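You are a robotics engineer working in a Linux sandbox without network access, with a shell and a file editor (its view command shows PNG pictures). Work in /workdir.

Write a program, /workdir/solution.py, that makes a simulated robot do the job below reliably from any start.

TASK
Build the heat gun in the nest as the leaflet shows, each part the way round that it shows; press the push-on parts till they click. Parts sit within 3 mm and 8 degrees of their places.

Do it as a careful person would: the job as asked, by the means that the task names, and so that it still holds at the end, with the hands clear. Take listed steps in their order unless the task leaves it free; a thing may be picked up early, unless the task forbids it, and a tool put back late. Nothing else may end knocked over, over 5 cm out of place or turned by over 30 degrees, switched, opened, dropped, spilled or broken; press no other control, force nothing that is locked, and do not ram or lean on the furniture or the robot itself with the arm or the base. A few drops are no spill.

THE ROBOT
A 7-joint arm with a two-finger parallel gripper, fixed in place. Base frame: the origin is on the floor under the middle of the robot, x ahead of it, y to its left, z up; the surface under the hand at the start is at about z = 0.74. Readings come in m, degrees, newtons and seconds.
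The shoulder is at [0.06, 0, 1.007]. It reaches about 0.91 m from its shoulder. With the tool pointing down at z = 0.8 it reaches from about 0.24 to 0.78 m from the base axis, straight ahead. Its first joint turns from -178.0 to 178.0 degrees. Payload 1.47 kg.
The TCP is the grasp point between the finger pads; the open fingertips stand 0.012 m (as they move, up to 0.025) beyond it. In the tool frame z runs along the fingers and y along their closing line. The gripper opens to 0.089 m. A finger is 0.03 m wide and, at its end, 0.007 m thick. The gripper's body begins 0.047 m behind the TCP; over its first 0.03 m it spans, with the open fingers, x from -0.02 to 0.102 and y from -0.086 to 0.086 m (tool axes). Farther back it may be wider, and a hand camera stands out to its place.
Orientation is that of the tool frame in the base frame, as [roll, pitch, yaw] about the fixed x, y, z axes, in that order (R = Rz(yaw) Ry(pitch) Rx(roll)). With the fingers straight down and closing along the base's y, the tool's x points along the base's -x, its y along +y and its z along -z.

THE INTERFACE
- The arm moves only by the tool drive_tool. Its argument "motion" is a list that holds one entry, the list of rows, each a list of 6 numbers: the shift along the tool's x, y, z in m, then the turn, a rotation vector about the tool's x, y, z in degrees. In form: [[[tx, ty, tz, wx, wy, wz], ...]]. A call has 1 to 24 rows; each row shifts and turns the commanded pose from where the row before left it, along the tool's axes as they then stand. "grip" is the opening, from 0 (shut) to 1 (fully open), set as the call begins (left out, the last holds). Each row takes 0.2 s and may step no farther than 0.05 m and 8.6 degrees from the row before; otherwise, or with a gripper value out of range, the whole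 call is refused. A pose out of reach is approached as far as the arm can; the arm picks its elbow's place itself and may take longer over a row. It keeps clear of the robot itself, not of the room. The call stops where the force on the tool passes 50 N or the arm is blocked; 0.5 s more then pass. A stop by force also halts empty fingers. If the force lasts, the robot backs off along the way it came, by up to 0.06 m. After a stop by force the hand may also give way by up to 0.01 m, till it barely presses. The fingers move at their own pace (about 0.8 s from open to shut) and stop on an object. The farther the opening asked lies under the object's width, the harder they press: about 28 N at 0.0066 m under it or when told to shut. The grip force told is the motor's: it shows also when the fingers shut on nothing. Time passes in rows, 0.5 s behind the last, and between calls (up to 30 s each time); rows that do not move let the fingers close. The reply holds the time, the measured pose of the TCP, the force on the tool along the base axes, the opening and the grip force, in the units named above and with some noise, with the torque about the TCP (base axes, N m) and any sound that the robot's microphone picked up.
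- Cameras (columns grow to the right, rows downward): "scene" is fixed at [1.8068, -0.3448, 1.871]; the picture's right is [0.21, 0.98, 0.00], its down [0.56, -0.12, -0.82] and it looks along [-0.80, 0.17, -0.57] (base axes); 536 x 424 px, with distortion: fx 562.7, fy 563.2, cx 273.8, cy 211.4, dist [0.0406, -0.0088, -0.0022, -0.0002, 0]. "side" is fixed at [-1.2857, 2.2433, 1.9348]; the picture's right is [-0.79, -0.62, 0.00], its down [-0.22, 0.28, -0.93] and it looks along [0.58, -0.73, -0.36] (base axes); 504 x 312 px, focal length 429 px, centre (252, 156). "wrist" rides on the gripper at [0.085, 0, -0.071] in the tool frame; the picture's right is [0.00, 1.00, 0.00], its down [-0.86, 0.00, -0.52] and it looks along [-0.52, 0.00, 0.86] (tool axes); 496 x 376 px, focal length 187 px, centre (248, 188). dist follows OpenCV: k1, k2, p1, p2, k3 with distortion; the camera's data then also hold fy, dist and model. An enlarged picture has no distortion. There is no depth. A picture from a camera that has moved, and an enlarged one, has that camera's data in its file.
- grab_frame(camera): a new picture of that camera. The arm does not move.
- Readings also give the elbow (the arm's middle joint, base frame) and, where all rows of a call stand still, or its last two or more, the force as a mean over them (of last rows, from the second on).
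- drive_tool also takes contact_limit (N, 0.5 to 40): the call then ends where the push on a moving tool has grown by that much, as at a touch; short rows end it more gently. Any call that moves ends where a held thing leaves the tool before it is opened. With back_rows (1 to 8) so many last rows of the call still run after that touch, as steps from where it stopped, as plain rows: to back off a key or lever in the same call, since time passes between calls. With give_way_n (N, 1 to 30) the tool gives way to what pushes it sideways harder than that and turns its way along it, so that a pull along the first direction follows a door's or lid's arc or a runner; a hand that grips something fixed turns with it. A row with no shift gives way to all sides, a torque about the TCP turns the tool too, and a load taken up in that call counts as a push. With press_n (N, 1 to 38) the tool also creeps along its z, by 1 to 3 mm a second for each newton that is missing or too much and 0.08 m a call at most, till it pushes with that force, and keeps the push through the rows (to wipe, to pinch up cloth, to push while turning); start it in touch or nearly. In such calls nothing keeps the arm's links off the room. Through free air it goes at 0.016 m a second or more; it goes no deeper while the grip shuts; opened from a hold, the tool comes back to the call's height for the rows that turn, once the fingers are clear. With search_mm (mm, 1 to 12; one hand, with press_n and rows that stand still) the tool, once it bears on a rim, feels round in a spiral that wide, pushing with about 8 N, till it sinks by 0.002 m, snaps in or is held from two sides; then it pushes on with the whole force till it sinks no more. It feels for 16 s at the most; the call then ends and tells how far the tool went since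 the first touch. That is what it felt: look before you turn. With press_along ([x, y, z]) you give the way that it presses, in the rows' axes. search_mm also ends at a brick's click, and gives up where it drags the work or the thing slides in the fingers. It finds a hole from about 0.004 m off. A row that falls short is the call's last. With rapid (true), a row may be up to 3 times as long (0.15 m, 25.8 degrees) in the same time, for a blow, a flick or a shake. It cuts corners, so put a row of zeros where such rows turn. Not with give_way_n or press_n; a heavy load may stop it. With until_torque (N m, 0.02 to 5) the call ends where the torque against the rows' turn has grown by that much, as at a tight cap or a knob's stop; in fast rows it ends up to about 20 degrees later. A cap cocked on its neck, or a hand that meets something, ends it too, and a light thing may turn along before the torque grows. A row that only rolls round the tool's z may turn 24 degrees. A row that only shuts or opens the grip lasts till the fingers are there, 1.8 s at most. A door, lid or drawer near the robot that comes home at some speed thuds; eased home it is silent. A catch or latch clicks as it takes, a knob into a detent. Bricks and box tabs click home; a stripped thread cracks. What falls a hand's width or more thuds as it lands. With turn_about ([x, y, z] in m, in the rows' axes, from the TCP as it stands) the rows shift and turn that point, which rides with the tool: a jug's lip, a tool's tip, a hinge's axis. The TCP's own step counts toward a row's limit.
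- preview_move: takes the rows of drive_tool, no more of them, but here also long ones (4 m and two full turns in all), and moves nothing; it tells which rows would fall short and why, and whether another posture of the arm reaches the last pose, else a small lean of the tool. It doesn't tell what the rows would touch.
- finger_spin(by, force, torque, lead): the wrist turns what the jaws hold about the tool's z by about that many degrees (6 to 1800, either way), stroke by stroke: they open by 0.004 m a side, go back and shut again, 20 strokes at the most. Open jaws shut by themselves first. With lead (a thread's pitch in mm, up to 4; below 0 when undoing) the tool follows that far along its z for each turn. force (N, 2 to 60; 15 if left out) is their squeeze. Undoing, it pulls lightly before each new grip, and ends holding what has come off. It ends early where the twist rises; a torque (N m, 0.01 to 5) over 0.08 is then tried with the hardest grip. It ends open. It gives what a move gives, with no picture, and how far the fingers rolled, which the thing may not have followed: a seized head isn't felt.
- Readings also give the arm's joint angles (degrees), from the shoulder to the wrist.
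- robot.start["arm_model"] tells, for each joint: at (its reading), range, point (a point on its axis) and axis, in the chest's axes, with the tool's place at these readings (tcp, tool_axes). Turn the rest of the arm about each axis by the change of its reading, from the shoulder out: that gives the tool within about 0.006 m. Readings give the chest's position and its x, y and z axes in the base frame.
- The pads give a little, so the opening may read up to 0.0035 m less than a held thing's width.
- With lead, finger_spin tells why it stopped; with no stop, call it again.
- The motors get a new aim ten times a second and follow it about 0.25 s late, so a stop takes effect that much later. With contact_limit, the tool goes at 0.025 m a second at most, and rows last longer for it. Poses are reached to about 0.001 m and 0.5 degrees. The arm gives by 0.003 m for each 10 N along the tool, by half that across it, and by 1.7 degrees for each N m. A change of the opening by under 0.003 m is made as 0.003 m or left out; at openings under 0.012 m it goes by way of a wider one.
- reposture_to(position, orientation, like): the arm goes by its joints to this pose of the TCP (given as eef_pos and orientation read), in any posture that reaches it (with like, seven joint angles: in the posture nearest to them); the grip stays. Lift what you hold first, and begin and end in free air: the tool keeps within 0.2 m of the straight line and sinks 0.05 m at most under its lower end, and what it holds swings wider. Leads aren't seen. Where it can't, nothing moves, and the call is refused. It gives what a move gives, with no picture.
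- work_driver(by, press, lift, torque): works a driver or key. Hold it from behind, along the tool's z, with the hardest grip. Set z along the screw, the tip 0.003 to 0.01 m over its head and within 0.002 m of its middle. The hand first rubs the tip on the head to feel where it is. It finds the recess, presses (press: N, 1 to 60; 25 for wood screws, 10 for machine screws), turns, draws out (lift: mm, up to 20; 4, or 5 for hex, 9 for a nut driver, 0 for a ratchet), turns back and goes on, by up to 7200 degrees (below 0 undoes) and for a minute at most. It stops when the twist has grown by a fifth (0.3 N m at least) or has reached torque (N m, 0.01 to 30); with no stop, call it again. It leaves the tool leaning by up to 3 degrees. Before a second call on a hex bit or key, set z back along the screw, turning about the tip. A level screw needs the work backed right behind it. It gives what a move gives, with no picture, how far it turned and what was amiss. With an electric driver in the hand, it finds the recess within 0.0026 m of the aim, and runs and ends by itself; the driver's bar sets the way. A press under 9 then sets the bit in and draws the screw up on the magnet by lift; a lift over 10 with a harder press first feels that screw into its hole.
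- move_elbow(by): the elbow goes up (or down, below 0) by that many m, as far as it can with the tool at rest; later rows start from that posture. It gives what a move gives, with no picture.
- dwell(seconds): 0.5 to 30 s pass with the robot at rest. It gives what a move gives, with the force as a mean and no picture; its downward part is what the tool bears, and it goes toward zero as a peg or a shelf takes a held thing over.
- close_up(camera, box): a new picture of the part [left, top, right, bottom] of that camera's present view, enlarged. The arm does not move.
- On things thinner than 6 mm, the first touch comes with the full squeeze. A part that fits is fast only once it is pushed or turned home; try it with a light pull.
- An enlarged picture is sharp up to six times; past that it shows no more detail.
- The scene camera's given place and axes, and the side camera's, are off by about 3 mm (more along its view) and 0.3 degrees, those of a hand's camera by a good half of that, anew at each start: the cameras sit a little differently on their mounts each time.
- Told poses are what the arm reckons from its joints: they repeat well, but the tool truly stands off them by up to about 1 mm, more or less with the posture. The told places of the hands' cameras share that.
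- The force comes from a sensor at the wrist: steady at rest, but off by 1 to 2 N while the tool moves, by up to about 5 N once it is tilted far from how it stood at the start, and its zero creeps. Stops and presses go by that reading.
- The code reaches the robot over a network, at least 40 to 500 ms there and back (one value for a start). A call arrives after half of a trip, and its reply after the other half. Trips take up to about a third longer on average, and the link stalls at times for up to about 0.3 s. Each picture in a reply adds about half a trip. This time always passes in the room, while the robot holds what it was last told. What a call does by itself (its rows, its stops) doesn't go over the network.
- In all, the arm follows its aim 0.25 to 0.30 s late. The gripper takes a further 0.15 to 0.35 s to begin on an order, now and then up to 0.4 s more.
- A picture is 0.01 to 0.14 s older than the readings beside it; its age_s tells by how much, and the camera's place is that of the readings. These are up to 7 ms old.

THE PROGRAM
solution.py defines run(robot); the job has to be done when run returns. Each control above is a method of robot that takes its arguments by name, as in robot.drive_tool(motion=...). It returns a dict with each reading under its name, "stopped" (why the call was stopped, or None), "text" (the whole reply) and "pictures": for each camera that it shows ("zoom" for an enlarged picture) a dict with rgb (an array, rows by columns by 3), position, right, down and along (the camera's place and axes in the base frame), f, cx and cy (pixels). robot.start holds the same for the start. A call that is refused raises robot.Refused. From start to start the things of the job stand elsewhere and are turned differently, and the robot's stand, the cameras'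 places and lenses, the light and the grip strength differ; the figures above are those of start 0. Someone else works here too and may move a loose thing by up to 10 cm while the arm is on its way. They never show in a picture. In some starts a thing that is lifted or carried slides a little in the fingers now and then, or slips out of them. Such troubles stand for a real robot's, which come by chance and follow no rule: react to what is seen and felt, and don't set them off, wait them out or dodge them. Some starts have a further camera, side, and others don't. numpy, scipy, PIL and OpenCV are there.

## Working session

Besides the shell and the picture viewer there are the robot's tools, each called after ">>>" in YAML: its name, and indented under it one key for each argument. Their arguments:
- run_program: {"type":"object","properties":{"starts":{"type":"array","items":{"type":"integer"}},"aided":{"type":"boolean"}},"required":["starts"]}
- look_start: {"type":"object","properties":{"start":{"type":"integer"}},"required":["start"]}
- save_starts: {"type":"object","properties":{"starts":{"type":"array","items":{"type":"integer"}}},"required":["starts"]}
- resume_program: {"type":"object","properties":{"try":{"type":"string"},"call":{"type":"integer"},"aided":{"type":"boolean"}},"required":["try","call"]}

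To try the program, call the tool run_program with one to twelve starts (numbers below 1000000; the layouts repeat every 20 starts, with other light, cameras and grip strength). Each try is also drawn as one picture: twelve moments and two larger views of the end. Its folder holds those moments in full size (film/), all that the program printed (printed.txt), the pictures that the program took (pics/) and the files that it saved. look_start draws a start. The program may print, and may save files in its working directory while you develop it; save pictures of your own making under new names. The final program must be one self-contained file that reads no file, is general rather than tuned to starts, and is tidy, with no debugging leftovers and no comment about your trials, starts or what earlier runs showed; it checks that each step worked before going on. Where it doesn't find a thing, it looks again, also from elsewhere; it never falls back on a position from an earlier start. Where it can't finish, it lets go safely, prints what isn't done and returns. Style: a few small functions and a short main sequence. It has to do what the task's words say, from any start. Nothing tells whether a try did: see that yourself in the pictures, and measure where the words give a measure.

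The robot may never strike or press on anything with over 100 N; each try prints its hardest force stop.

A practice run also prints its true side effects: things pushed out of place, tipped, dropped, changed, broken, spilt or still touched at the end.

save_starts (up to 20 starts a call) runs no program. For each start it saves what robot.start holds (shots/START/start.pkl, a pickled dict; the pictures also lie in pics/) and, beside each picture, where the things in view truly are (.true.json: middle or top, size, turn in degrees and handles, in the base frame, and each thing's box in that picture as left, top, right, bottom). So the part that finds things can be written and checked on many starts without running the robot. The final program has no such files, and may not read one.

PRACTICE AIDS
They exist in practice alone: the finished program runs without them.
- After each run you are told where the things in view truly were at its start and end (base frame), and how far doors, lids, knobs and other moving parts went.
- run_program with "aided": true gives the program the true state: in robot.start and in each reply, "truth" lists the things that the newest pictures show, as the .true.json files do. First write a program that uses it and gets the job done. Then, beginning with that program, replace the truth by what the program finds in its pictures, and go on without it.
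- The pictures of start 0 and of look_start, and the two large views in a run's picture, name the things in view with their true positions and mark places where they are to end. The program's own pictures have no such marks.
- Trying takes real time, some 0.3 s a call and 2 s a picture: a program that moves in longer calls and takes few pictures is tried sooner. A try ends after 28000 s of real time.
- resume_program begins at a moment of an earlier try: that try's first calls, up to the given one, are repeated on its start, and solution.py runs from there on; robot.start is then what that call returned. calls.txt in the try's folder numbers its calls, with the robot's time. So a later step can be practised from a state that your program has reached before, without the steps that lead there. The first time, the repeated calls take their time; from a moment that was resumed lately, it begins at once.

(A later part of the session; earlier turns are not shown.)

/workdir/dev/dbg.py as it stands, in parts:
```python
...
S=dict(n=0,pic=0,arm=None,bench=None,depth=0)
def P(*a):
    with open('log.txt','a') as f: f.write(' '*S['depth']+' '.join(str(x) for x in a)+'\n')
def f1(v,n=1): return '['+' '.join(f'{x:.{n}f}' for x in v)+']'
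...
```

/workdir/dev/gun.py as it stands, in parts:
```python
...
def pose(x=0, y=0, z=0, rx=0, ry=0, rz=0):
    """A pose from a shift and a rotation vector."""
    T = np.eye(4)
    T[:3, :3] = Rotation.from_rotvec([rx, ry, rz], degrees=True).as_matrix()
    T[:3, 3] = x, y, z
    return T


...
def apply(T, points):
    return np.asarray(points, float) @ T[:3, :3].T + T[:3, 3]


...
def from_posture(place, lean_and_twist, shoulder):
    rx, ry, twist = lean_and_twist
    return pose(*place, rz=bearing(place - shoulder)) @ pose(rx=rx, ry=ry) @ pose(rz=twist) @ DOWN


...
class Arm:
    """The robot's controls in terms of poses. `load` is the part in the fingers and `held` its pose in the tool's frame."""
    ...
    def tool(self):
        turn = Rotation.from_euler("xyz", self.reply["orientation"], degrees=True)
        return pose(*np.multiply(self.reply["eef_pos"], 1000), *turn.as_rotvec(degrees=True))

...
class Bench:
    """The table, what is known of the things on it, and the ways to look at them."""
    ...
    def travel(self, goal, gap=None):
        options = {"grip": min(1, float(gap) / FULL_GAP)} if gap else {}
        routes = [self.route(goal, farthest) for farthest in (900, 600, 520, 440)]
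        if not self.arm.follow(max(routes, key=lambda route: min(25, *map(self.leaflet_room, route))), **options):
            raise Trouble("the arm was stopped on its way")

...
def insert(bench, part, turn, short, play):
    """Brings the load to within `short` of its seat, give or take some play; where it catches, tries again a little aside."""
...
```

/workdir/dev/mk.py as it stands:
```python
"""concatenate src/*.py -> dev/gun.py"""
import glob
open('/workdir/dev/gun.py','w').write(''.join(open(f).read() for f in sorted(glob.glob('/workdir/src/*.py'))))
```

```bash
cd /workdir; cat src/g_building.py; cat dev/dbg.py
```

```text
# ---------------------------------------------------------------- building

SEARCH = 0.8 * np.array([(0, 0), (0, 1), (1, 0), (-1, 0), (0, -1), (1.3, 1.3), (-1.3, 1.3), (-1.3, -1.3), (1.3, -1.3)])


def measure_hold(bench):
    """Measures how the load sits in the fingers."""
    arm, part, others = bench.arm, bench.arm.load, bench.known()
    view = arm.view(part.centre, 2 * part.shape.radius + 15)
    tool = view.fingers[1]
    T, score = locate(part.shape, tool @ arm.held, [view], (0.5, 0.2, 0.5, 0.5, 2, 0.5), (5, 0.3, 5, 1, 10, 1), others, tool)
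    arm.held = inv(tool) @ T


def sight(bench, thing, goal, point, size, gap=None, sides=(0,)):
    """Measures a thing from overhead, on the way to a pose of the load (or of the bare tool), and again from there."""
    arm, views = bench.arm, []
    for side in sides:
        tool = goal @ inv(arm.held)
        aside = bench.raised(pose(*side * tool[:3, 1] - 75 * unit(tool[:3, 0] * [1, 1, 0])) @ tool)
        bench.travel(aside if strain(aside, arm.shoulder) < np.inf and bench.leaflet_room(aside) > 15 else bench.raised(tool), gap)
        views.append(arm.view(point, size))
    if arm.load:
        measure_hold(bench)
    bench.travel(goal @ inv(arm.held))
    if len(sides) == 1:
        views.append(arm.view(point, size))
    guess, slack, loose = thing.pose, (3, 3, 1, 0.5, 0.5, 5), (8, 8, 1, 0.5, 0.5, 10)
    if thing.seated and thing.name.endswith("half"):
        x, y, _, _, _, yaw = unpose(inv(bench.nest.pose) @ guess)
        guess, slack, loose = bench.nest.pose @ pose(x, y, rz=yaw), (1.5, 1.5, 0.4, 0.25, 0.25, 1), (5, 5, 2, 2, 2, 3)
    elif thing.seated:
        slack, loose = (1.5, 1.5, 1, 1, 1, 1), (5,) * 6
    T, _ = locate(thing.shape, guess, views, slack, loose, bench.known(), bench.nest.pose)
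    if match(views[-1], thing.shape, T, bench.known()) < 0.8 * SURE:
        raise Lost(thing)
    return T


def take(bench, part, move):
    """Looks at the part once more, and takes it up as planned."""
    arm, part.pose = bench.arm, move.source
    gap = open_gap(move.width, move.spread)
    rise = apply(part.pose, part.shape.corners)[:, 2].max() - apply(part.pose @ move.grasp, hand(gap))[:, 2].min()
    part.pose = sight(bench, part, pose(z=rise + 12) @ part.pose @ move.grasp, part.centre, 2 * part.shape.radius + 15, gap)
    tool = part.pose @ move.grasp
    arm.settle(pose(z=rise + 2) @ tool, Z)
    arm.line(tool, 3, contact_limit=6)
    if norm(arm.tool[:3, 3] - tool[:3, 3]) > 2.5:
        raise Trouble("the fingers met something")
    x, _, z, _, ry, _ = unpose(inv(arm.tool) @ tool)
    arm.grip(0)
    if not -4 < arm.gap - move.width < 1.5:
        raise Trouble("the grip missed")
    arm.load, arm.held = part, pose(x, 0, z, 0, ry, 0) @ inv(move.grasp)
    part.origin, part.seated = part.pose, False


def let_go(bench):
    arm, part = bench.arm, bench.arm.load
    part.pose, arm.load, arm.held = arm.tool @ arm.held, None, pose()
    arm.grip(open_gap(arm.gap, 2.2))


def lay_down(bench, goal):
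    """Stands the load on the table or in the rack."""
    arm, part = bench.arm, bench.arm.load
    bench.travel(pose(z=35) @ goal @ inv(arm.held))
    measure_hold(bench)
    arm.line(pose(z=-2) @ goal @ inv(arm.held), 3, contact_limit=2.5)
    let_go(bench)
    part.pose = goal


def way_in(bench, part):
    return bench.nest.pose[:3, :3] @ (-Z if part.push is None else part.push)


def entry(bench, part, turn, back):
    """The tool's pose that holds the load so far before its seat."""
    return pose(*-back * way_in(bench, part)) @ bench.seat(part) @ turn @ inv(bench.arm.held)


def line_up(bench, part, turn):
    """Brings the load over the place where it enters, and measures its base and the hold there."""
    arm, base, way = bench.arm, bench.things[part.base], way_in(bench, part)
    above = pose(z=6 if way[2] < -0.5 else 45) @ entry(bench, part, turn, part.depth + 2) @ arm.held
    if part.base == "heater":
        seen = sight(bench, base, above, apply(base.pose, 105 * Z), 75, sides=(60, -60))
    else:
        seen = sight(bench, base, above, apply(bench.seat(part), part.shape.centre) + 12 * way, max(120 if part.push is None else 75, 2 * part.shape.radius))
    bench.shift(base, seen)
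    measure_hold(bench)


def lack(bench, part, turn):
    """How far the load still has to go to its seat."""
    return way_in(bench, part) @ (entry(bench, part, turn, 0) - bench.arm.tool)[:3, 3]


def offsets(bench, part):
    """Small shifts across the way in, to be tried in turn."""
    across = bench.nest.pose[:3, :3] @ swing(Z, np.abs(-Z if part.push is None else part.push))[:3, :2]
    return [pose(*across @ offset) for offset in SEARCH]


def insert(bench, part, turn, short, play):
    """Brings the load to within `short` of its seat, give or take some play; where it catches, tries again a little aside."""
    arm, way = bench.arm, way_in(bench, part)
    for aside in offsets(bench, part):
        arm.settle(aside @ entry(bench, part, turn, part.depth + 2), way)
        arm.line(aside @ entry(bench, part, turn, short - 0.7), 1.5, contact_limit=5)
        if arm.clicked or lack(bench, part, turn) < short + play:
            return
        arm.line(aside @ entry(bench, part, turn, part.depth + 3), 3)
        measure_hold(bench)
    raise Trouble(f"the {part.name} does not go in")


def follow_motor(bench):
    """Measures how far the motor, and with it the housing, has been pushed along."""
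    motor = bench.things["motor"]
    view = bench.arm.view(motor.centre, 70)
    T, _ = locate(motor.shape, motor.pose, [view], (3, 1, 0.2, 0.1, 0.1, 1), (8, 1.5, 0.2, 0.1, 0.1, 2), bench.known(), bench.nest.pose)
    bench.shift(bench.things["lower half"], T @ inv(motor.pose) @ bench.things["lower half"].pose)


def thread_wheel(bench, wheel, turn):
    """Slides the wheel onto the shaft. The light housing gives way rather than pushes back, so the eye tells how far it is on."""
    arm, way = bench.arm, way_in(bench, wheel)
    for aside in offsets(bench, wheel):
        aside, rest = pose(z=0.3) @ aside, wheel.depth
        arm.settle(aside @ entry(bench, wheel, turn, rest + 1.5), way)
        for _ in range(5):
            arm.line(aside @ entry(bench, wheel, turn, max(rest - 5, 1)), 0.8, contact_limit=3)
            follow_motor(bench)
            rest = lack(bench, wheel, turn)
            if rest < 3.5:
                return
            if rest > wheel.depth - 1.5:
                break
        arm.line(aside @ entry(bench, wheel, turn, wheel.depth + 3), 2)
    raise Trouble("the wheel does not go on")


def squeeze_wheel(bench):
    """Presses the wheel home with one finger on its hub and the other behind the vane ring."""
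    arm, motor, way = bench.arm, bench.things["motor"], bench.nest.pose[:3, 0]
    tools = [motor.pose @ inv(motor.seat) @ pose(66, 0, 10.2, ry=-17) @ pose(rz=side) @ DOWN @ pose(z=-15.3) for side in (90, -90)]
    tool = min(tools, key=lambda tool: strain(tool, arm.shoulder))
    bench.travel(pose(z=25) @ tool, FULL_GAP)
    arm.line(tool, 2, contact_limit=4)
    arm.grip(0)
    arm.press_home(way, (4, 10, 18, 26, 34))
    arm.grip(FULL_GAP)


def press_down(bench, part):
    """Presses a part home with the shut fingertips."""
    arm, top = bench.arm, apply(part.pose, part.shape.corners)[:, 2].max()
    tool = from_posture(np.r_[part.centre[:2], top + finger_tip(14)], (0, 0, arm.twist_posture()[2]), arm.shoulder)
    bench.travel(pose(z=8) @ tool, 14)
    arm.line(pose(z=-20) @ tool, 1.5, contact_limit=5)
    arm.press_home(-Z, (20, 30, 38))


def true_up(bench, half):
    """Slides the housing back to its place in the nest if it has been pushed out of it."""
    arm, housing = bench.arm, bench.things["lower half"]
    grasp = min([pose(43, 0, -6, rz=side) @ DOWN @ pose(z=-finger_tip(58)) for side in (0, 180)], key=lambda T: strain(bench.nest.pose @ T, arm.shoulder))
    for _ in range(4):
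        bench.shift(housing, sight(bench, half, pose(z=45) @ housing.pose @ grasp, apply(housing.pose, [70, -20, 0]), 170, 72))
        x, y, z, _, _, yaw = unpose(inv(bench.nest.pose) @ housing.pose)
        if max(abs(x), abs(y), abs(y + 3 * yaw), z - 1) < 1.8:
            return
        arm.line(housing.pose @ grasp, 4, contact_limit=6)
        arm.grip(55)
        arm.line(bench.nest.pose @ grasp, 1, contact_limit=8)
        arm.grip(66)
        bench.shift(housing, bench.nest.pose)
    raise Trouble("the housing does not sit in the nest")


def plan_seating(bench, part):
    goal, way = bench.seat(part), way_in(bench, part)
    path = [-back * way for back in (part.depth / 2, part.depth + 2)] if abs(way[2]) < 0.5 else []
    return plan_move(part, [goal @ T for T in part.alike], bench.relief(part.centre, part), bench.relief(goal[:3, 3], part),
                     bench.arm.shoulder, path, 6 * (part.push is None))


def plan_turning(bench, part):
    """A move that lays the part on a free spot, as nearly the way up that it is built in as can be."""
    here = bench.relief(part.centre, part)
    for rest in sorted(part.rests, key=lambda rest: min(angle(rest[2, :3], (part.seat @ T)[2, :3]) for T in part.alike)):
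        for spot in islice(bench.free_spots(part), 2):
            goals = [pose(*spot, rz=yaw) @ pose(*-apply(rest, part.shape.centre)[:2]) @ rest for yaw in range(0, 360, 30)]
            move = plan_move(part, goals, here, bench.relief(spot, part), bench.arm.shoulder)
            if move:
                return move
    raise Trouble(f"the {part.name} can't be taken up")


def build_in(bench, part):
    """Carries a part to its seat, or, if no grasp allows that, lays it down another way up."""
    arm, move = bench.arm, plan_seating(bench, part)
    if move is None:
        move = plan_turning(bench, part)
        take(bench, part, move)
        lay_down(bench, move.goal)
        return
    take(bench, part, move)
    turn, arm.clicked = inv(bench.seat(part)) @ move.goal, False
    line_up(bench, part, turn)
    if part.name == "fan wheel":
        thread_wheel(bench, part, turn)
    elif part.push is None:
        insert(bench, part, turn, move.short, 2.5)
    else:
        insert(bench, part, turn, 0, min(7, part.depth + 1))
        arm.press_home(way_in(bench, part), (10, 20, 30, 38))
    let_go(bench)
    part.pose, part.seated, part.clicked = bench.seat(part), True, arm.clicked


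def drive_home(bench, part):
    """Presses a push-on part that has not clicked yet."""
    if part.name == "fan wheel":
        squeeze_wheel(bench)
    elif part.push[2]:
        press_down(bench, part)
    part.clicked = bench.arm.clicked


def check_seat(bench, part):
    """Looks whether a part sits in its place; if not, it counts as loose again."""
    tool = bench.arm.tool
    T = sight(bench, part, pose(*(part.centre - tool[:3, 3]) * [1, 1, 0]) @ pose(z=45) @ tool, part.centre, 2 * part.shape.radius + 15)
    off = norm(apply(T, part.shape.centre) - apply(bench.seat(part), part.shape.centre))
    tilt = angle(T[:3, 2], bench.seat(part)[:3, 2]) if part.turns == ROUND else norm(unpose(inv(T) @ bench.seat(part))[3:])
    if (off > 3 or tilt > 8) and not part.clicked:
        part.pose, part.seated = T, False


def recover(bench, trouble, part):
    """Frees the hand after a mishap, and finds again what was lost."""
    arm, lost = bench.arm, getattr(trouble, "thing", part)
    hints = [lost.pose]
    if arm.load is lost and isinstance(trouble, Lost):
        hints = [arm.tool @ arm.held, lost.origin]
        arm.load, arm.held = None, pose()
    elif arm.load:
        lay_down(bench, arm.load.origin)
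        hints = [lost.pose]
    elif arm.gap < 80:
        arm.grip(arm.gap + 5)
    arm.line(bench.raised(arm.aim))
    bench.find_again(lost, hints)


def fit_part(bench, part):
    """Builds a part in, and starts over after a mishap."""
    for _ in range(7):
        try:
            if not part.seated:
                build_in(bench, part)
            if part.seated and part.push is not None and not part.clicked:
                drive_home(bench, part)
            if part.seated:
                check_seat(bench, part)
            if part.seated and (part.push is None or part.clicked):
                return
        except Trouble as trouble:
            recover(bench, trouble, part)
    raise Trouble(f"the {part.name} could not be fitted")


def stand_clear(bench):
    """Puts down whatever is in the hand, and lifts the hand away."""
    arm = bench.arm
    if arm.load:
        lay_down(bench, arm.load.origin)
    arm.line(pose(z=40) @ bench.raised(arm.aim))


def run(robot):
    bench = Bench(Arm(robot))
    try:
        bench.survey()
        for part in bench.parts:
            fit_part(bench, part)
            if part.name in ("fan wheel", "grip pad"):
                true_up(bench, bench.things["upper half" if part.name == "grip pad" else "lower half"])
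    except Trouble as trouble:
        print(f"Stopped: {trouble}. Not fitted:", ", ".join(part.name for part in bench.parts if not part.seated))
    stand_clear(bench)
"""dev wrapper: tracing, checkpoints"""
import sys,os,pickle,time,importlib,functools,traceback
sys.path.insert(0,'/workdir/dev')
import mk, gun
from gun import *
np.set_printoptions(precision=2,suppress=True,linewidth=200)
S=dict(n=0,pic=0,arm=None,bench=None,depth=0)
def P(*a):
    with open('log.txt','a') as f: f.write(' '*S['depth']+' '.join(str(x) for x in a)+'\n')
def f1(v,n=1): return '['+' '.join(f'{x:.{n}f}' for x in v)+']'
class Rob:
    def __init__(s,r): s.r=r; s.start=r.start; s.Refused=r.Refused
    def __getattr__(s,name):
        f=getattr(s.r,name)
        def g(**k):
            try: r=f(**k)
            except s.r.Refused as e: P('REFUSED',name,e); raise
            S['n']+=1
            if name!='close_up':
                rows=np.array(k['motion'][0]) if 'motion' in k else np.zeros((0,6))
                opt={a:(round(b,3) if isinstance(b,float) else b) for a,b in k.items() if a not in ('motion','press_along')}
                if 'eef_pos' not in r: P(name,r['text']); return r
                extra=[l for l in r['text'].split('\n') if l.split(':')[0] not in ('time','eef_pos','orientation','contact_force','torque','finger_gap','grasp_force','joint angles','elbow','chest position','chest axes','mean force',"joints allow a turn about the tool's z of",'') and not l.startswith('truth')]
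                P(f"#{S['n']} t{r['time']:.0f} {len(rows)}r {f1(rows[:,:3].sum(0)*1000)} {opt or ''} -> {f1(np.array(r['eef_pos'])*1000)} F{f1(r['contact_force'])} M{f1(r['torque'],2)} J{f1(r['joint angles'][2::2]+r['joint angles'][5:6],0)} g{r['finger_gap']*1000:.1f}/{r['grasp_force']:.0f}",' | '.join(extra)[:400])
            return r
        return g
def wrap_fn(obj,name,show):
    f=getattr(obj,name)
    @functools.wraps(f)
    def g(*a,**k):
        t=time.process_time(); r=f(*a,**k); show(r,time.process_time()-t,*a,**k); return r
    setattr(obj,name,g)
def trace(obj,name,label):
    f=getattr(obj,name)
    def g(*a,**k):
        P('>',name,label(*a,**k)); S['depth']+=1
        try: return f(*a,**k)
        except gun.Trouble as e: P('!!',name,e); raise
        finally: S['depth']-=1
    setattr(obj,name,g)
def nameof(shape):
    return next((n for n,t in S['bench'].things.items() if t.shape is shape),'?')
def draw(v,items,others=()):
    im=np.ascontiguousarray(v.rgb[...,::-1])
    for s,T in items:
        p,n=v.seen(s,T,others)
        if len(p)<3: continue
        o,w=v.edge_offsets(v.project(p),n,max(.8,.15*v.f/norm(v.eye-p.mean(0))))
        for u,ww in zip(v.project(p),w): cv2.circle(im,tuple((u*16).astype(int)),12,(255,255,0) if ww>.4 else (255,0,255),-1,cv2.LINE_AA,4)
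    return im
def on_view(v,t,arm,*a):
    S['pic']+=1; v.n=S['n']; os.makedirs('w',exist_ok=True); b=S['bench']
    pickle.dump(dict(rgb=v.rgb,f=v.f,centre=v.centre,camera=v.camera,tool=v.fingers[1],gap=arm.gap,wood=v.wood,mount=arm.mount,held=arm.held,load=arm.load and arm.load.name,poses={n:t.pose for n,t in b.things.items()}),open(f'w/{v.n}.pkl','wb'))
def on_fit(r,t,shape,T,views,slack=None,reach=2,others=(),axes=np.eye(4)):
    if sys._getframe(2).f_code.co_name in ('search','<listcomp>','locate'): return
    c=apply(T,shape.centre); F=pose(*c,*unpose(axes)[3:]); d=unpose(inv(F)@r[0]@inv(T)@F)
    P('fit',nameof(shape),[v.n for v in views][:4],f1(d,2),f'score {r[1]:.2f}',f1([gun.match(v,shape,r[0],others) for v in views[:4]],2))
    os.makedirs('fit',exist_ok=True)
    if len(views)<=3:
        for v in views: cv2.imwrite(f'fit/{v.n}.png',draw(v,[(shape,r[0])],others))
def on_plan(m,t,part,goals,here,there,sh,*a):
    if m is None: P('plan',part.name,'NONE',f'{t:.1f}s'); return
    U=inv(S['bench'].nest.pose)@m.goal@m.grasp
    P('plan',part.name,f'{t:.1f}s merit {m.merit:.1f} w{m.width} spread {m.spread} short {m.short:.1f} tip',f1(apply(U,[0,0,finger_tip(m.width)])),'z',f1(U[:3,2],2),'x',f1(U[:3,0],2),'pick',f1(posture(m.source@m.grasp,sh),0),'place',f1(posture(m.goal@m.grasp,sh),0))
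def on_search(r,t,thing,view,*a):
    if r[1]>.3: P('search',thing.name,view.n,f'{r[1]:.2f}',f1(apply(r[0],thing.shape.centre)))
wrap_fn(gun.Arm,'view',on_view); wrap_fn(gun,'fit',on_fit); wrap_fn(gun,'locate',lambda r,t,sh,T,vs,sl,lo,ot,ax:on_fit(r,t,sh,T,vs,sl,2,ot,ax)); wrap_fn(gun,'plan_move',on_plan); wrap_fn(gun,'search',on_search)
wrap_fn(gun,'calibrate',lambda r,t,sh,T,vs,fv:P('calibrated nest',f1(unpose(r[0]),2),'mount',f1(unpose(r[1]),2),f1([gun.match(v,sh,r[0],()) for v in vs],2),f1([gun.match(v,*v.fingers,()) for v in fv],2)))
def on_line(r,t,arm,poses,**k):
    g=poses[-1]
    if S['bench'].nest.pose is not None and len(poses)>1 and norm(poses[-2][:3,3]-g[:3,3])<4: P('   lack(gun)',f1((apply(g,25*Z)-apply(arm.tool,25*Z))@(S['bench'].nest.pose[:3,:3]),2),f1(unpose(inv(arm.tool)@g)[3:],2))
wrap_fn(gun.Arm,'follow',on_line)
for n,f in list(vars(gun).items()):
    if n not in ('way_in','entry','lack','offsets','let_go') and callable(f) and hasattr(f,'__code__') and f.__code__.co_varnames[:1]==('bench',) and f.__code__.co_argcount:
        trace(gun,n,lambda b,*a,**k: getattr(a[0],'name','') if a else '')
ARM=('mount','wood','held','shoulder','camera','lens')
def checkpoint(name):
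    b=S['bench']; a=b.arm
    st=dict(n=S['n'],arm={k:getattr(a,k) for k in ARM},load=a.load and a.load.name,table=b.table,top=b.top,things={n:(t.pose,t.seated,t.clicked) for n,t in b.things.items()})
    pickle.dump(st,open(f'cp_{name.replace(" ","_")}.pkl','wb')); P(f'== checkpoint {name} call {S["n"]}')
def begin(robot,cp=None):
    sys.tracebacklimit=-2
    r=Rob(robot)
    if cp:
        st=pickle.load(open('/workdir/runs/'+cp,'rb')); r.start=dict(robot.start); r.start['pictures']={'wrist':st['arm']['lens']}
        if 'eef_pos' not in r.start or 'chest position' not in r.start: r.start.update(robot.dwell(seconds=0.5)); r.start['pictures']={'wrist':st['arm']['lens']}; st['n']+=1
    a=gun.Arm(r); b=gun.Bench(a); S['bench']=b
    if cp:
        for k,v in st['arm'].items(): setattr(a,k,v)
        S['n']=st['n']; b.table,b.top=st['table'],st['top']; a.load=st['load'] and b.things[st['load']]
        for n,(T,s,*c) in st['things'].items(): b.things[n].pose,b.things[n].seated,b.things[n].clicked=T,s,bool(c and c[0])
        if a.held is None or not a.load: a.held=pose()
        if cp<'018':
            b.nest.pose=b.nest.pose@pose(z=1)
            for p in b.parts:
                if p.seated: p.pose=b.nest.pose@p.seat
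    return b
def whole(robot):
    sys.tracebacklimit=None; del sys.tracebacklimit
    r=Rob(robot); B=gun.Bench
    def mk_bench(a): S['bench']=B(a); return S['bench']
    gun.Bench=mk_bench
    fp=gun.fit_part
    def fit_part(b,p):
        if p is b.parts[0]: checkpoint('survey')
        fp(b,p); checkpoint(p.name)
    gun.fit_part=fit_part
    t=time.time()
    try: gun.run(r)
    except Exception: P('CRASH',traceback.format_exc()); print('CRASH, see log')
    finally: P(f'== end real {time.time()-t:.0f}s cpu {time.process_time():.0f}s')
```

View /workdir/start0/pics/000_scene.png

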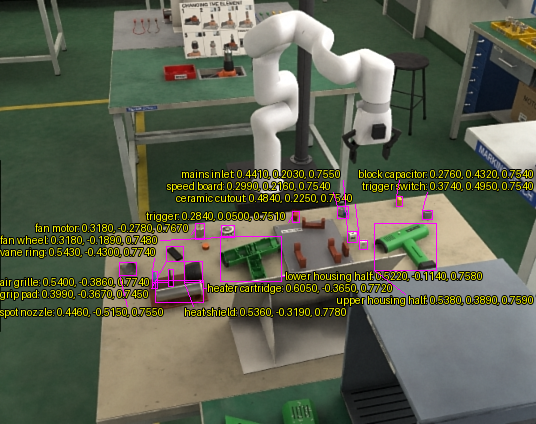

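```bash
cd /workdir; ls runs; ls v | head -50; cat dev/gv.py dev/show.py dev/ed.py dev/lg dev/t12.py dev/t11.py dev/tr.py dev/wx.py; cat solution.py; ls sv; ls runs/028_start2 | head -40
```

```text
002_start1
003_start0
004_start0
005_start15
006_start15
007_start15
008_start15
009_start15
010_start0
011_start0
011_start13
011_start19
011_start2
011_start5
011_start6
012_start15
013_start15
014_start15
015_start15
016_start15
017_start15
018_start15
019_start15
020_start15
021_start15
022_start15
023_start15
024_start15
025_start15
026_start15
027_start0
027_start2
028_start0
028_start2
029_start0
030_start0
a.png
b.png
c.png
d.png
leaf0.png
leaf1.png
leaf2.png
leaf3.png
m_scene0.png
m_scene1.png
m_wrist0.png
m_wrist1.png
s0.png
s13.png
s19.png
s2.png
s5.png
s6.png
import mk
from gun import *
import pickle,glob,time,tr
np.set_printoptions(precision=2,suppress=True,linewidth=170)
M15=pose(-.1,.22,2.43,.14,-.05,.04)
FS=finger_shape(88.8)
def load(pat,mount=np.eye(4),wood=(0.1,-0.2)):
    vs=[]
    for f in sorted(glob.glob('/workdir/'+pat)):
        p=pickle.load(open(f,'rb')); T=p['tool'].copy()
        if abs(T[2,3])<10: T[:3,3]*=1000
        v=View(p,p.get('mount',mount),np.array(p.get('wood',wood)),(finger_shape(p['gap']) if 'gap' in p else FS,T)); v.name=f; v.tool=T; vs.append(v)
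    return vs
def draw(v,items,sc=1,others=(),gamma=1):
    im=cv2.resize(np.ascontiguousarray(v.rgb[...,::-1]),None,fx=sc,fy=sc,interpolation=cv2.INTER_CUBIC)
    if gamma!=1: im=(255*(im/255.)**gamma).astype('uint8')
    for s,T in items:
        if T is None: continue
        p,n=v.seen(s,T,others)
        if len(p)<3: continue
        o,w=v.edge_offsets(v.project(p),n,max(.8,.15*v.f/norm(v.eye-p.mean(0))))
        for u,ww in zip(v.project(p),w):
            cv2.circle(im,tuple((((u+.5)*sc-.5)*16).astype(int)),12,(255,255,0) if ww>.4 else (255,0,255),-1,cv2.LINE_AA,4)
    return im
def sheet(ims,n,out='/workdir/v/a.png'):
    ims=list(ims); ims+=[ims[0]*0]*(-len(ims)%n)
    cv2.imwrite(out,np.vstack([np.hstack(ims[i:i+n]) for i in range(0,len(ims),n)]))
NAMES={'lower half':'lower housing half','heater':'heater cartridge','motor':'fan motor','switch':'trigger switch','board':'speed board','cutout':'ceramic cutout','inlet':'mains inlet','capacitor':'block capacitor','upper half':'upper housing half','nozzle':'spot nozzle','knob':'heat knob'}
WOOD={0:(.07,-.16),2:(.075,-.11),5:(.12,-.2),13:(.11,-.2),19:(.135,-.28),6:(.093,-.2)}
things={t.name:t for t in [*fixtures(),*gun_parts()]}
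def ld(run,n):
    d=pickle.load(open(glob.glob(f'/workdir/runs/{run}*/w/{n}.pkl')[0],'rb')); c=d['camera']
    v=View(dict(rgb=d['rgb'],f=d['f'],cx=d['centre'][0]+.5,cy=d['centre'][1]+.5,right=c[:3,0],down=c[:3,1],along=c[:3,2],position=c[:3,3]/1000),pose(),d['wood'],(finger_shape(round(d['gap'],1)),d['tool'])); v.d=d
    v.others=[(things[n].shape,T) for n,T in d['poses'].items() if T is not None]; return v
def delta(shape,T0,T,ax=np.eye(4)):
    F=pose(*apply(T0,shape.centre),*unpose(ax)[3:]); return unpose(inv(F)@T@inv(T0)@F)
"""show.py RUN n1 n2 ... [-c cols] [-s scale]: sheet of fit overlays (f123) or raw pictures (123)"""
import sys,cv2,pickle,numpy as np,glob
a=sys.argv[1:]; cols=3; sc=1
if '-c' in a: i=a.index('-c'); cols=int(a[i+1]); del a[i:i+2]
if '-s' in a: i=a.index('-s'); sc=float(a[i+1]); del a[i:i+2]
d=(glob.glob(f'/workdir/runs/{a[0]}')+glob.glob(f'/workdir/runs/{a[0]}_*'))[0]; ims=[]
for n in a[1:]:
    im=cv2.imread(f'{d}/fit/{n[1:]}.png') if n[0]=='f' else np.ascontiguousarray(pickle.load(open(f'{d}/w/{n}.pkl','rb'))['rgb'][...,::-1])
    im=cv2.resize(im,None,fx=sc,fy=sc,interpolation=cv2.INTER_CUBIC if sc>1 else cv2.INTER_AREA)
    cv2.putText(im,n,(4,16),0,.55,(0,0,255),2); ims.append(im)
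cols=min(cols,len(ims)); ims+=[ims[0]*0]*(-len(ims)%cols)
cv2.imwrite('/workdir/v/a.png',np.vstack([np.hstack(ims[i:i+cols]) for i in range(0,len(ims),cols)]))
def sub(f,a,b,n=1):
    f='/workdir/'+f; s=open(f).read(); assert s.count(a)>=1,(f,a); assert n==0 or s.count(a)==n,(f,a,s.count(a)); open(f,'w').write(s.replace(a,b))
def cut(f,a,b,new):
    f='/workdir/'+f; s=open(f).read(); i=s.index(a); j=s.index(b,i) if b else len(s); open(f,'w').write(s[:i]+new+s[j:])
#!/bin/bash
# lg RUN[_startS] [pattern] [width]: filtered log
grep -hE "${2:-fit |plan |search|left the|==|!!|heard|thud|stopped|back |calib}" /workdir/runs/$1/log.txt /workdir/runs/$1_*/log.txt 2>/dev/null | sed -e 's/the force on the tool changed by as much as was.*/TOUCH/; s/ M\[[^]]*\] J\[[^]]*\]//; s/contact_limit/cl/' | cut -c1-${3:-190}
from gv import *
import sys
class FA: pass
for s in map(int,sys.argv[1:]):
    wide=load(f'sv/{s}/w_*.pkl'); tiles=load(f'sv/{s}/t_*.pkl')
    a=FA(); a.load=None; b=Bench(a); t=time.time()
    w=wood_colour(tiles)
    for v in wide+tiles: v.wood=w
    b.top=table_top(tiles,740); print(s,w,WOOD[s],time.time()-t)
    import gun
    of=gun.fit
    def f2(shape,T,views,*k,**kw):
        r=of(shape,T,views,*k,**kw)
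        if len(views)>1: print(' ',round(r[1],2),end='')
        return r
    gun.fit=f2
    import os
    if os.path.exists(f'/tmp/big{s}.pkl'):
        for n,T in pickle.load(open(f'/tmp/big{s}.pkl','rb')).items(): b.things[n].pose=T
    for th in b.leaflet,b.nest,b.things['lower half'],b.things['upper half']:
        if th.pose is not None: continue
        t=time.time(); b.find_large(th,wide,tiles); print(th.name,None if th.pose is None else unpose(th.pose),round(time.time()-t,1))
    if b.rack.pose is None: b.find_rack(wide,tiles)
    gun.fit=of; pickle.dump({n:t.pose for n,t in b.things.items()},open(f'/tmp/big{s}.pkl','wb')); print('grain',tiles[10].grain)
    sp=b.spots(tiles)
    for p,r in sp:
        d=min((norm(np.array(v[s]['centre'][:2])*1000-p[:2]),n) for n,v in tr.T.items() if s in v); print(f'r{r:.0f} d{d[0]:.0f}',d[1],end='; ')
    print()
    im=np.zeros((1000,800,3),np.uint8); im[b.top]=50; im[ground(tiles,740,b.known(),'table')]=(120,150,170); im[unknown_cells(tiles,740,b.known())]=(0,0,255)
    for p,r in sp: cv2.circle(im,tuple(apply(inv(GROUND),p)[:2].astype(int)),int(r/2)+3,(0,255,255))
    cv2.imwrite(f'/workdir/v/s{s}.png',im[100:950,130:])
from gv import *
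import sys
parts=gun_parts(); leaf,nest,rack=fixtures(); SH=np.array([60,0,1007.])
print(len(hand(20)),len(BODY))
nest.pose=pose(515.05,194.45,793,rz=-90.07)@pose(-4.04); rack.pose=pose(577.6,-314.2,740,rz=-79.3); leaf.pose=pose(725,86,740,rz=-3)
s=15
for p in parts:
    if p.name in RACK_PLACES: p.pose=rack.pose@RACK_PLACES[p.name]; continue
    t=tr.T[NAMES.get(p.name,p.name)].get(s,dict(centre=(.343,-.327),yaw=0)); r=p.rests[0]; c=apply(r,(p.shape.corners.min(0)+p.shape.corners.max(0))/2)
    p.pose=pose(t['centre'][0]*1000,t['centre'][1]*1000,740,rz=t['yaw'])@pose(*-c[:2])@r
for p in parts:
    if p.name=='fan wheel': p.pose=pose(400,-100,740,rz=-80)@p.rests[1]
    t=time.time(); others=[(q.shape,q.pose) for q in parts+[leaf,nest,rack] if q is not p]
    around=Relief(p.centre,740,others); there=Relief(apply(nest.pose@p.seat,p.shape.centre),740,others); t1=time.time()-t
    way=nest.pose[:3,:3]@(-Z if p.push is None else p.push)
    path=[-way*p.depth/2,-way*(p.depth+3)] if abs(way[2])<.5 else []
    m=plan_move(p,[nest.pose@p.seat@a for a in p.alike],around,there,SH,path,0 if p.push is not None else 6)
    if m:
        U=inv(nest.pose)@m.goal@m.grasp; tip=apply(U,[0,0,finger_tip(m.width)])
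        print(f'{p.name:11s} {t1:.1f} {time.time()-t:.1f}s merit {m.merit:.1f} w{m.width} spread {m.spread} short {m.short:.1f} tip',tip,'H',apply(inv(HANDLE),tip)[:2],'z',U[:3,2],'x',U[:3,0],'pick',posture(m.source@m.grasp,SH).round(),there.overlap(m.goal@m.grasp,hand(m.width+4)))
    else: print(p.name,'NONE',time.time()-t)
    p.pose=nest.pose@p.seat
import json,glob,collections
T=collections.defaultdict(dict)
for i in range(20):
    for f in glob.glob(f'/workdir/shots/{i}/pics/*.true.json'):
        for t in json.load(open(f))['things']: T[t['name']][i]=t
if __name__=='__main__':
  for n,d in T.items():
    print(n,{tuple(t['size']) for t in d.values()}, {k for t in d.values() for k in t}-{'name','centre','size','yaw','tilt','foot_top_z','box'})
    print('  '+' | '.join(f"{i}:{t['centre'][0]:.2f},{t['centre'][1]:.2f},{t['centre'][2]:.3f} y{t['yaw']:.0f} t{t['tilt']}" for i,t in d.items()))
"""wheel experiments"""
from dbg import *
def setup(robot,cp):
    b=begin(robot,cp); w=b.things['fan wheel']; w.pose=b.seat(w); w.seated=True
    return b,b.arm,w,b.things['motor'],b.nest.pose
def look(b,tag,size=75):
    a=b.arm; w,mo,N=b.things['fan wheel'],b.things['motor'],b.nest.pose
    v=a.view(apply(mo.pose,[0,0,32]),size)
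    T,s=gun.locate(mo.shape,mo.pose,[v],(3,.5,.3,.1,.5,1),(8,2,.3,.1,1,3),b.known(),N)
    b.shift(b.things['lower half'],T@inv(mo.pose)@b.things['lower half'].pose)
    best=max((gun.fit(w.shape,pose(*d*N[:3,0])@b.seat(w),[v],(1,.3,.3,.1,1,1),.8,b.known(),N) for d in (-4,-2,0,2)),key=lambda r:r[1])
    w.pose=best[0]; cv2.imwrite(f'fit/{v.n}.png',draw(v,[(w.shape,w.pose),(mo.shape,mo.pose)],b.known()))
    G=mo.pose@inv(mo.seat)
    P('back',tag,v.n,'motor',f1(unpose(inv(N)@G)),f'{s:.2f}','wheel rel',f1(delta(w,b.seat(w),w.pose,N),2),f'{best[1]:.2f}','F',f1(a.force@N[:3,:3]),'g',round(a.gap,1),'click',a.clicked)
def delta(p,T0,T,ax):
    F=pose(*apply(T0,p.shape.centre),*unpose(ax)[3:]); return unpose(inv(F)@T@inv(T0)@F)
import sys; sys.path.insert(0,'/workdir/dev')
from dbg import *
def run(robot):
    a=gun.Arm(robot); sh=a.shoulder; b=gun.Bench(a); S['bench']=b
    def show(t): P(t,f1(a.reply['joint angles'],0),f1(np.array(a.reply['elbow'])*1000,0),f1(a.tool[:3,3]),round(a.reply['time'],1))
    for r,az in (400,70),(330,-40),(500,60),(620,-30),(260,50),(450,-50):
        b.travel(from_posture(np.r_[apply(pose(*sh[:2],rz=az),[r,0,0])[:2],900],(0,0,40),sh)); show(f'at {r} {az}')
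        a.reply=robot.move_elbow(by=0.3); show('  elbow'); P('     ',a.reply['stopped'],a.reply['text'][-160:].replace('\n',' | ')); a.aim=a.tool
0
13
19
2
5
6
calls.txt
cp_air_grille.pkl
cp_board.pkl
cp_capacitor.pkl
cp_cutout.pkl
cp_fan_wheel.pkl
cp_heater.pkl
cp_inlet.pkl
cp_lower_half.pkl
cp_motor.pkl
cp_survey.pkl
cp_switch.pkl
cp_trigger.pkl
cp_vane_ring.pkl
film
film.png
fit
log.txt
pics
printed.txt
solution.py
w
```

```bash
cd /workdir; cat runs/029_start0/log.txt | cut -c1-260 | tail -30; cat runs/029_start0/printed.txt | tail; echo; cat runs/030_start0/log.txt | cut -c1-260 | tail -30; cat runs/030_start0/printed.txt | tail
```

```text
fit fan wheel [225] [0.40 0.24 -0.14 -0.00 0.79 -0.67] score 0.51 [0.55]
back grip 72.4 225 motor [0.5 1.0 -1.4 0.1 -1.3 0.5] 0.56 wheel rel [2.40 0.24 -0.14 -0.00 0.79 -0.67] 0.51 F [1.1 0.1 1.2] g 73.2 click False
#226 t680 1r [0.0 0.0 0.0] {'grip': 0.779} -> [517.0 87.0 819.5] F[-0.2 -0.6 1.6] M[0.05 -0.02 0.02] J[6 -25 35 49] g72.0/6 
fit motor [227] [-0.95 0.01 -0.05 -0.00 0.01 0.32] score 0.59 [0.63]
fit fan wheel [227] [0.08 -0.03 0.02 0.00 0.19 0.14] score 0.05 [0.06]
fit fan wheel [227] [-0.40 0.03 -0.02 0.01 -0.06 0.04] score 0.04 [0.05]
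fit fan wheel [227] [0.20 0.00 0.00 0.00 -0.05 -0.01] score 0.07 [0.09]
fit fan wheel [227] [0.58 0.03 -0.11 0.00 0.90 -0.33] score 0.31 [0.34]
back grip 69.2 227 motor [-0.4 0.6 -1.5 0.1 -1.3 0.8] 0.59 wheel rel [2.58 0.03 -0.11 0.00 0.90 -0.33] 0.31 F [0.6 -0.2 1.6] g 72.0 click False
#228 t687 1r [0.0 0.0 0.0] {'grip': 0.743} -> [517.1 87.1 819.7] F[-0.6 -0.6 2.5] M[0.17 -0.04 0.02] J[6 -24 35 49] g71.6/14 
fit motor [229] [-0.19 0.04 -0.02 -0.00 -0.07 0.03] score 0.54 [0.58]
fit fan wheel [229] [-0.55 0.06 -0.08 0.00 -0.05 0.58] score 0.04 [0.06]
fit fan wheel [229] [-0.57 0.11 -0.12 0.01 -0.27 -1.25] score 0.05 [0.06]
fit fan wheel [229] [0.24 0.05 -0.07 0.00 0.20 0.04] score 0.06 [0.08]
fit fan wheel [229] [0.82 0.01 -0.07 -0.00 1.09 -0.14] score 0.28 [0.31]
back grip 66 229 motor [-0.6 0.6 -1.6 0.1 -1.4 0.9] 0.54 wheel rel [2.82 0.01 -0.07 -0.00 1.09 -0.14] 0.28 F [0.6 -0.6 2.5] g 71.6 click False
#230 t689 1r [-0.0 0.0 0.0] {'grip': 1} -> [516.5 86.8 819.1] F[-0.3 -0.2 0.0] M[0.02 -0.05 0.01] J[6 -24 35 49] g88.8/0 
fit motor [231] [-0.14 -0.02 0.01 -0.00 0.19 -0.33] score 0.55 [0.58]
fit fan wheel [231] [0.32 -0.01 -0.02 0.00 0.35 0.28] score 0.05 [0.07]
fit fan wheel [231] [-0.05 0.02 -0.01 0.00 0.00 0.46] score 0.04 [0.05]
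fit fan wheel [231] [0.46 -0.01 -0.01 0.01 0.46 0.61] score 0.04 [0.05]
fit fan wheel [231] [0.48 0.01 -0.10 0.01 0.40 -0.22] score 0.34 [0.35]
back open 231 motor [-0.8 1.0 -1.4 0.1 -1.2 0.5] 0.55 wheel rel [2.48 0.01 -0.10 0.01 0.40 -0.22] 0.34 F [0.2 -0.3 0.0] g 88.8 click False
#232 t692 1r [0.0 10.6 -33.4]  -> [516.5 87.6 854.6] F[-0.2 -0.1 -0.1] M[0.00 -0.03 -0.01] J[6 -22 32 54] g88.8/0 
fit motor [233] [0.02 -0.17 0.08 -0.00 0.30 -0.60] score 0.53 [0.58]
fit fan wheel [233] [-0.63 0.22 -0.12 0.00 -0.16 0.29] score 0.05 [0.06]
fit fan wheel [233] [-0.08 0.20 -0.12 0.00 -0.11 -0.01] score 0.03 [0.04]
fit fan wheel [233] [0.96 0.32 -0.22 0.01 -0.16 1.10] score 0.05 [0.06]
fit fan wheel [233] [0.30 0.25 -0.22 -0.00 0.84 -0.36] score 0.34 [0.36]
back up 233 motor [-0.8 1.5 -0.9 0.1 -0.9 -0.1] 0.53 wheel rel [2.30 0.25 -0.22 -0.00 0.84 -0.36] 0.34 F [0.1 -0.2 -0.1] g 88.8 click False

  File "<frozen runpy>", line 203, in _run_module_as_main
  File "<frozen runpy>", line 88, in _run_code
  File "solution.py", line 4, in run
    a=gun.Arm(robot); sh=a.shoulder; b=gun.Bench(a); S['bench']=b
  File "/workdir/dev/gun.py", line 812, in __init__
    self.robot, self.reply, self.lens = robot, robot.start, robot.start["pictures"]["wrist"]
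                                                            ~~~~~~~~~~~~~~~~~~~~~~~^^^^^^^^^
KeyError: 'wrist'cat: runs/030_start0/log.txt: No such file or directory
```

```bash
cd /workdir; dev/lg 028_start2 'plan |==|!!|heard|left the' 200 | head -70; grep -c . runs/028_start2/log.txt; grep -oE "J\[[^]]*\]" runs/028_start2/log.txt | awk 'NR%12==0' | tr '\n' ' '
```

```text
== checkpoint survey call 84
   plan lower half 0.2s merit 12.8 w42 spread 6.0 short 0.0 tip [70.1 -96.6 -12.0] z [0.00 0.00 -1.00] x [0.26 0.97 0.00] pick [-0 0 -0] place [-0 0 -24]
== checkpoint lower half call 108
   plan heater 3.3s merit -5.1 w34.9 spread 6.0 short 6.0 tip [188.4 -0.0 1.3] z [0.50 0.00 -0.87] x [0.87 0.00 0.50] pick [-27 -13 -64] place [-30 -2 -86]
== checkpoint heater call 143
   plan vane ring 11.4s merit 11.0 w8 spread 6.0 short 0.0 tip [96.7 6.3 11.0] z [0.00 -0.09 -1.00] x [0.00 1.00 -0.09] pick [5 -8 33] place [-0 5 -5]
== checkpoint vane ring call 168
   plan motor 9.7s merit 2.2 w27.8 spread 6.0 short 4.8 tip [82.5 -0.0 0.4] z [0.86 -0.00 -0.51] x [-0.51 -0.00 -0.86] pick [28 -11 68] place [-59 9 81]
    !! sight the lower half is not where it was
   !! line_up the lower half is not where it was
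  !! build_in the lower half is not where it was
   plan motor 7.3s merit 3.4 w27.8 spread 6.0 short 5.4 tip [81.9 0.4 -2.9] z [0.76 -0.01 -0.65] x [-0.65 -0.00 -0.76] pick [37 -15 68] place [-49 8 81]
== checkpoint motor call 219
   plan fan wheel NONE 18.3s
   plan fan wheel 3.4s merit 5.9 w44.4 spread 6.0 short 0.0 tip [404.3 -187.2 -44.7] z [-0.17 -0.62 -0.76] x [0.20 0.74 -0.65] pick [-43 -26 -58] place [-15 37 22]
   plan fan wheel 22.1s merit 9.5 w16 spread 6.0 short 0.0 tip [40.5 0.8 15.9] z [-0.01 -0.01 -1.00] x [0.00 1.00 -0.01] pick [-0 0 -67] place [0 0 -11]
    !! sight the fan wheel is not where it was
   !! take the fan wheel is not where it was
  !! build_in the fan wheel is not where it was
   plan fan wheel NONE 20.6s
   plan fan wheel 4.7s merit 5.8 w44.4 spread 6.0 short 0.0 tip [404.3 -187.2 -44.7] z [-0.17 -0.62 -0.76] x [0.20 0.74 -0.65] pick [-50 6 -97] place [-15 37 22]
   plan fan wheel 20.2s merit 9.5 w16 spread 6.0 short 0.0 tip [40.5 0.8 15.9] z [-0.01 -0.01 -1.00] x [0.00 1.00 -0.01] pick [-0 0 -67] place [0 0 -11]
   #327 t710 1r [0.0 -0.0 0.0] {'grip': 0.0} -> [364.7 435.0 826.7] F[-13.6 10.8 12.2] g31.2/28 heard: snap
== checkpoint fan wheel call 333
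   plan air grille 0.6s merit 13.9 w6 spread 6.0 short 0.0 tip [6.9 -0.2 9.6] z [-0.01 -0.01 -1.00] x [0.00 1.00 -0.01] pick [-0 0 30] place [0 0 -14]
== checkpoint air grille call 367
   plan trigger 0.2s merit 10.7 w30.2 spread 6.0 short 1.3 tip [99.3 -73.6 -0.1] z [-0.01 -0.01 -1.00] x [-0.97 0.26 0.00] pick [0 0 94] place [-0 0 70]
== checkpoint trigger call 389
   plan switch 0.7s merit 11.4 w26 spread 6.0 short 1.3 tip [65.1 -63.5 -0.1] z [-0.00 -0.01 -1.00] x [-0.97 0.26 0.00] pick [-0 0 -82] place [-0 0 66]
== checkpoint switch call 412
   plan board 0.1s merit 10.9 w18.1 spread 6.0 short 0.0 tip [70.0 -99.2 1.6] z [-0.00 -0.01 -1.00] x [-0.26 -0.97 0.01] pick [-0 0 20] place [-0 0 156]
== checkpoint board call 440
   plan cutout 1.8s merit 6.7 w24 spread 6.0 short 4.2 tip [86.6 -36.3 -0.1] z [-0.00 -0.00 -1.00] x [0.26 0.97 -0.00] pick [-0 0 58] place [-0 -0 -22]
== checkpoint cutout call 461
   plan inlet 0.1s merit 14.0 w24 spread 6.0 short 0.3 tip [55.1 -152.4 1.7] z [-0.01 -0.01 -1.00] x [-0.26 -0.97 0.01] pick [-0 0 -14] place [0 0 152]
== checkpoint inlet call 484
   plan capacitor 2.2s merit 5.0 w26 spread 6.0 short 1.3 tip [57.7 -142.2 1.1] z [-0.01 -0.01 -1.00] x [0.26 0.96 -0.01] pick [-0 0 -88] place [0 0 -28]
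== checkpoint capacitor call 507
   plan upper half 0.3s merit 6.2 w58 spread 6.0 short 0.0 tip [48.0 -1.0 3.4] z [0.15 -0.01 -0.99] x [0.99 -0.00 0.15] pick [-3 -10 -15] place [-9 2 -101]
   !! insert the upper half does not go in
  !! build_in the upper half does not go in
   plan upper half 0.3s merit 5.8 w58 spread 6.0 short 0.0 tip [45.3 -3.6 3.6] z [0.14 0.00 -0.99] x [0.99 0.00 0.14] pick [-3 -10 -14] place [-9 1 -101]
   !! insert the upper half does not go in
  !! build_in the upper half does not go in
   plan upper half 0.3s merit 5.5 w58 spread 6.0 short 0.0 tip [46.6 -7.3 5.0] z [0.14 0.00 -0.99] x [0.99 -0.01 0.14] pick [-3 -10 -14] place [-8 1 -101]
   !! insert the upper half does not go in
  !! build_in the upper half does not go in
   plan upper half 0.3s merit 5.4 w58 spread 6.0 short 0.0 tip [43.6 -11.1 5.6] z [0.13 0.00 -0.99] x [0.99 -0.00 0.13] pick [-3 -10 -14] place [-8 1 -101]
   !! insert the upper half does not go in
  !! build_in the upper half does not go in
   plan upper half 0.2s merit 5.3 w58 spread 6.0 short 0.0 tip [44.4 -9.5 5.2] z [0.13 0.01 -0.99] x [0.99 -0.01 0.13] pick [-3 -10 -14] place [-8 1 -101]
   !! insert the upper half does not go in
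  !! build_in the upper half does not go in
   !! lay_down the arm was stopped on its way
  !! recover the arm was stopped on its way
 !! fit_part the arm was stopped on its way
  !! lay_down the arm was stopped on its way
 !! stand_clear the arm was stopped on its way
== end real 1705s cpu 306s
1667
J[7 1 47 50] J[18 17 -13 58] J[25 -3 27 40] J[-8 -26 86 54] J[-2 -38 123 53] J[12 -4 -32 54] J[26 -4 9 52] J[22 -61 -34 97] J[19 44 -114 45] J[22 -54 -39 88] J[10 -17 -7 91] J[9 -51 152 71] J[13 -2 68 35] J[34 -25 28 50] J[33 -24 29 49] J[33 -24 29 50] J[29 -35 38 64] J[16 -14 -23 67] J[62 -36 -78 61] J[65 -15 -58 48] J[28 -8 -61 39] J[37 -26 -2 39] J[44 36 -101 61] J[109 31 -0 53] J[136 -1 -151 36] J[122 -6 32 38] J[151 28 2 46] J[120 30 83 53] J[119 31 82 54] J[118 32 82 54] J[149 28 2 51] J[120 30 83 54] J[119 31 83 54] J[119 32 82 54] J[118 33 81 55] J[151 28 1 46] J[119 30 82 53] J[119 32 81 54] J[119 33 80 56] J[119 35 78 57] J[119 37 76 57] J[149 28 1 50] J[121 29 83 51] J[120 31 82 53] J[120 33 80 53] J[120 34 79 54] J[152 27 4 59] J[119 29 84 52] J[120 32 81 51] J[120 35 79 52] J[119 36 77 52] J[120 39 75 52] 
```

```bash
cd /workdir; cat > solution.py <<'E'
import sys; sys.path.insert(0,'/workdir/dev')
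from dbg import *
def run(robot):
    a=gun.Arm(robot); sh=a.shoulder; b=gun.Bench(a); S['bench']=b
    def show(t): P(t,f1(a.reply['joint angles'],0),f1(np.array(a.reply['elbow'])*1000,0),f1(a.tool[:3,3]),round(a.reply['time'],1))
    def go(r,az,tw=40,z=900,lean=(0,0)):
        b.travel(from_posture(np.r_[apply(pose(*sh[:2],rz=az),[r,0,0])[:2],z],(*lean,tw),sh)); show(f'at {r} {az}')
    show('start')
    for r,az in (400,70),(330,-40),(500,60),(520,-60),(260,50),(450,-50):
        go(r,az)
        a.reply=robot.move_elbow(by=0.3); show('  elbow'); P('     ',a.reply['stopped'],a.reply['text'][:100].replace('\n',' | '),a.reply['text'][-160:].replace('\n',' | ')); a.aim=a.tool
    for r,az in (400,70),(260,-40),(500,60),(260,-60),(400,50):
        go(r,az)
    j=list(a.reply['joint angles']); 
    a.reply=robot.reposture_to(position=a.reply['eef_pos'],orientation=a.reply['orientation'],like=[50,j[1],0,j[3],0,j[5],j[6]]); show('repost'); P(a.reply['text'])
E
```

```text
(no output)
```

>>> run_program:
  starts: [0]

```text
start 0: the program ran to its end; ended at 102 s after 29 calls; force stops 0; side effects: none; picture: runs/031_start0/film.png
truly, at the start (base frame, m): lower housing half middle [0.522, -0.114, 0.758], turned 105.0 degrees; air grille middle [0.54, -0.386, 0.774], turned 5.0 degrees; vane ring middle [0.543, -0.43, 0.774], turned 2.0 degrees; heater cartridge middle [0.605, -0.365, 0.772], turned -2.0 degrees; fan motor middle [0.318, -0.278, 0.767], turned 133.0 degrees; ceramic cutout middle [0.484, 0.225, 0.754], turned 78.0 degrees; trigger switch middle [0.374, 0.495, 0.754], turned -2.0 degrees; speed board middle [0.299, 0.216, 0.754], turned 143.0 degrees; block capacitor middle [0.276, 0.432, 0.754], turned -7.0 degrees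; mains inlet middle [0.441, 0.203, 0.755], turned 95.0 degrees; trigger middle [0.284, 0.05, 0.751], turned 57.0 degrees; fan wheel middle [0.318, -0.189, 0.748], turned -149.0 degrees; upper housing half middle [0.538, 0.389, 0.759], turned 109.0 degrees; heat shield middle [0.536, -0.319, 0.778], turned -86.0 degrees; spot nozzle middle [0.446, -0.515, 0.755], turned -49.0 degrees; grip pad middle [0.399, -0.367, 0.745], turned -49.0 degrees
truly, at the end (base frame, m): lower housing half middle [0.522, -0.114, 0.758], turned 105.0 degrees; air grille middle [0.54, -0.386, 0.774], turned 5.0 degrees; vane ring middle [0.543, -0.43, 0.774], turned 2.0 degrees; heater cartridge middle [0.605, -0.365, 0.772], turned -2.0 degrees; fan motor middle [0.318, -0.278, 0.767], turned 133.0 degrees; ceramic cutout middle [0.484, 0.225, 0.754], turned 78.0 degrees; trigger switch middle [0.374, 0.495, 0.754], turned -2.0 degrees; speed board middle [0.299, 0.216, 0.754], turned 143.0 degrees; block capacitor middle [0.276, 0.432, 0.754], turned -7.0 degrees; mains inlet middle [0.441, 0.203, 0.755], turned 95.0 degrees; trigger middle [0.284, 0.05, 0.751], turned 57.0 degrees; fan wheel middle [0.318, -0.189, 0.748], turned -149.0 degrees; upper housing half middle [0.538, 0.389, 0.759], turned 109.0 degrees; heat shield middle [0.536, -0.319, 0.778], turned -86.0 degrees; spot nozzle middle [0.446, -0.515, 0.755], turned -49.0 degrees; grip pad middle [0.399, -0.367, 0.745], turned -49.0 degrees
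```

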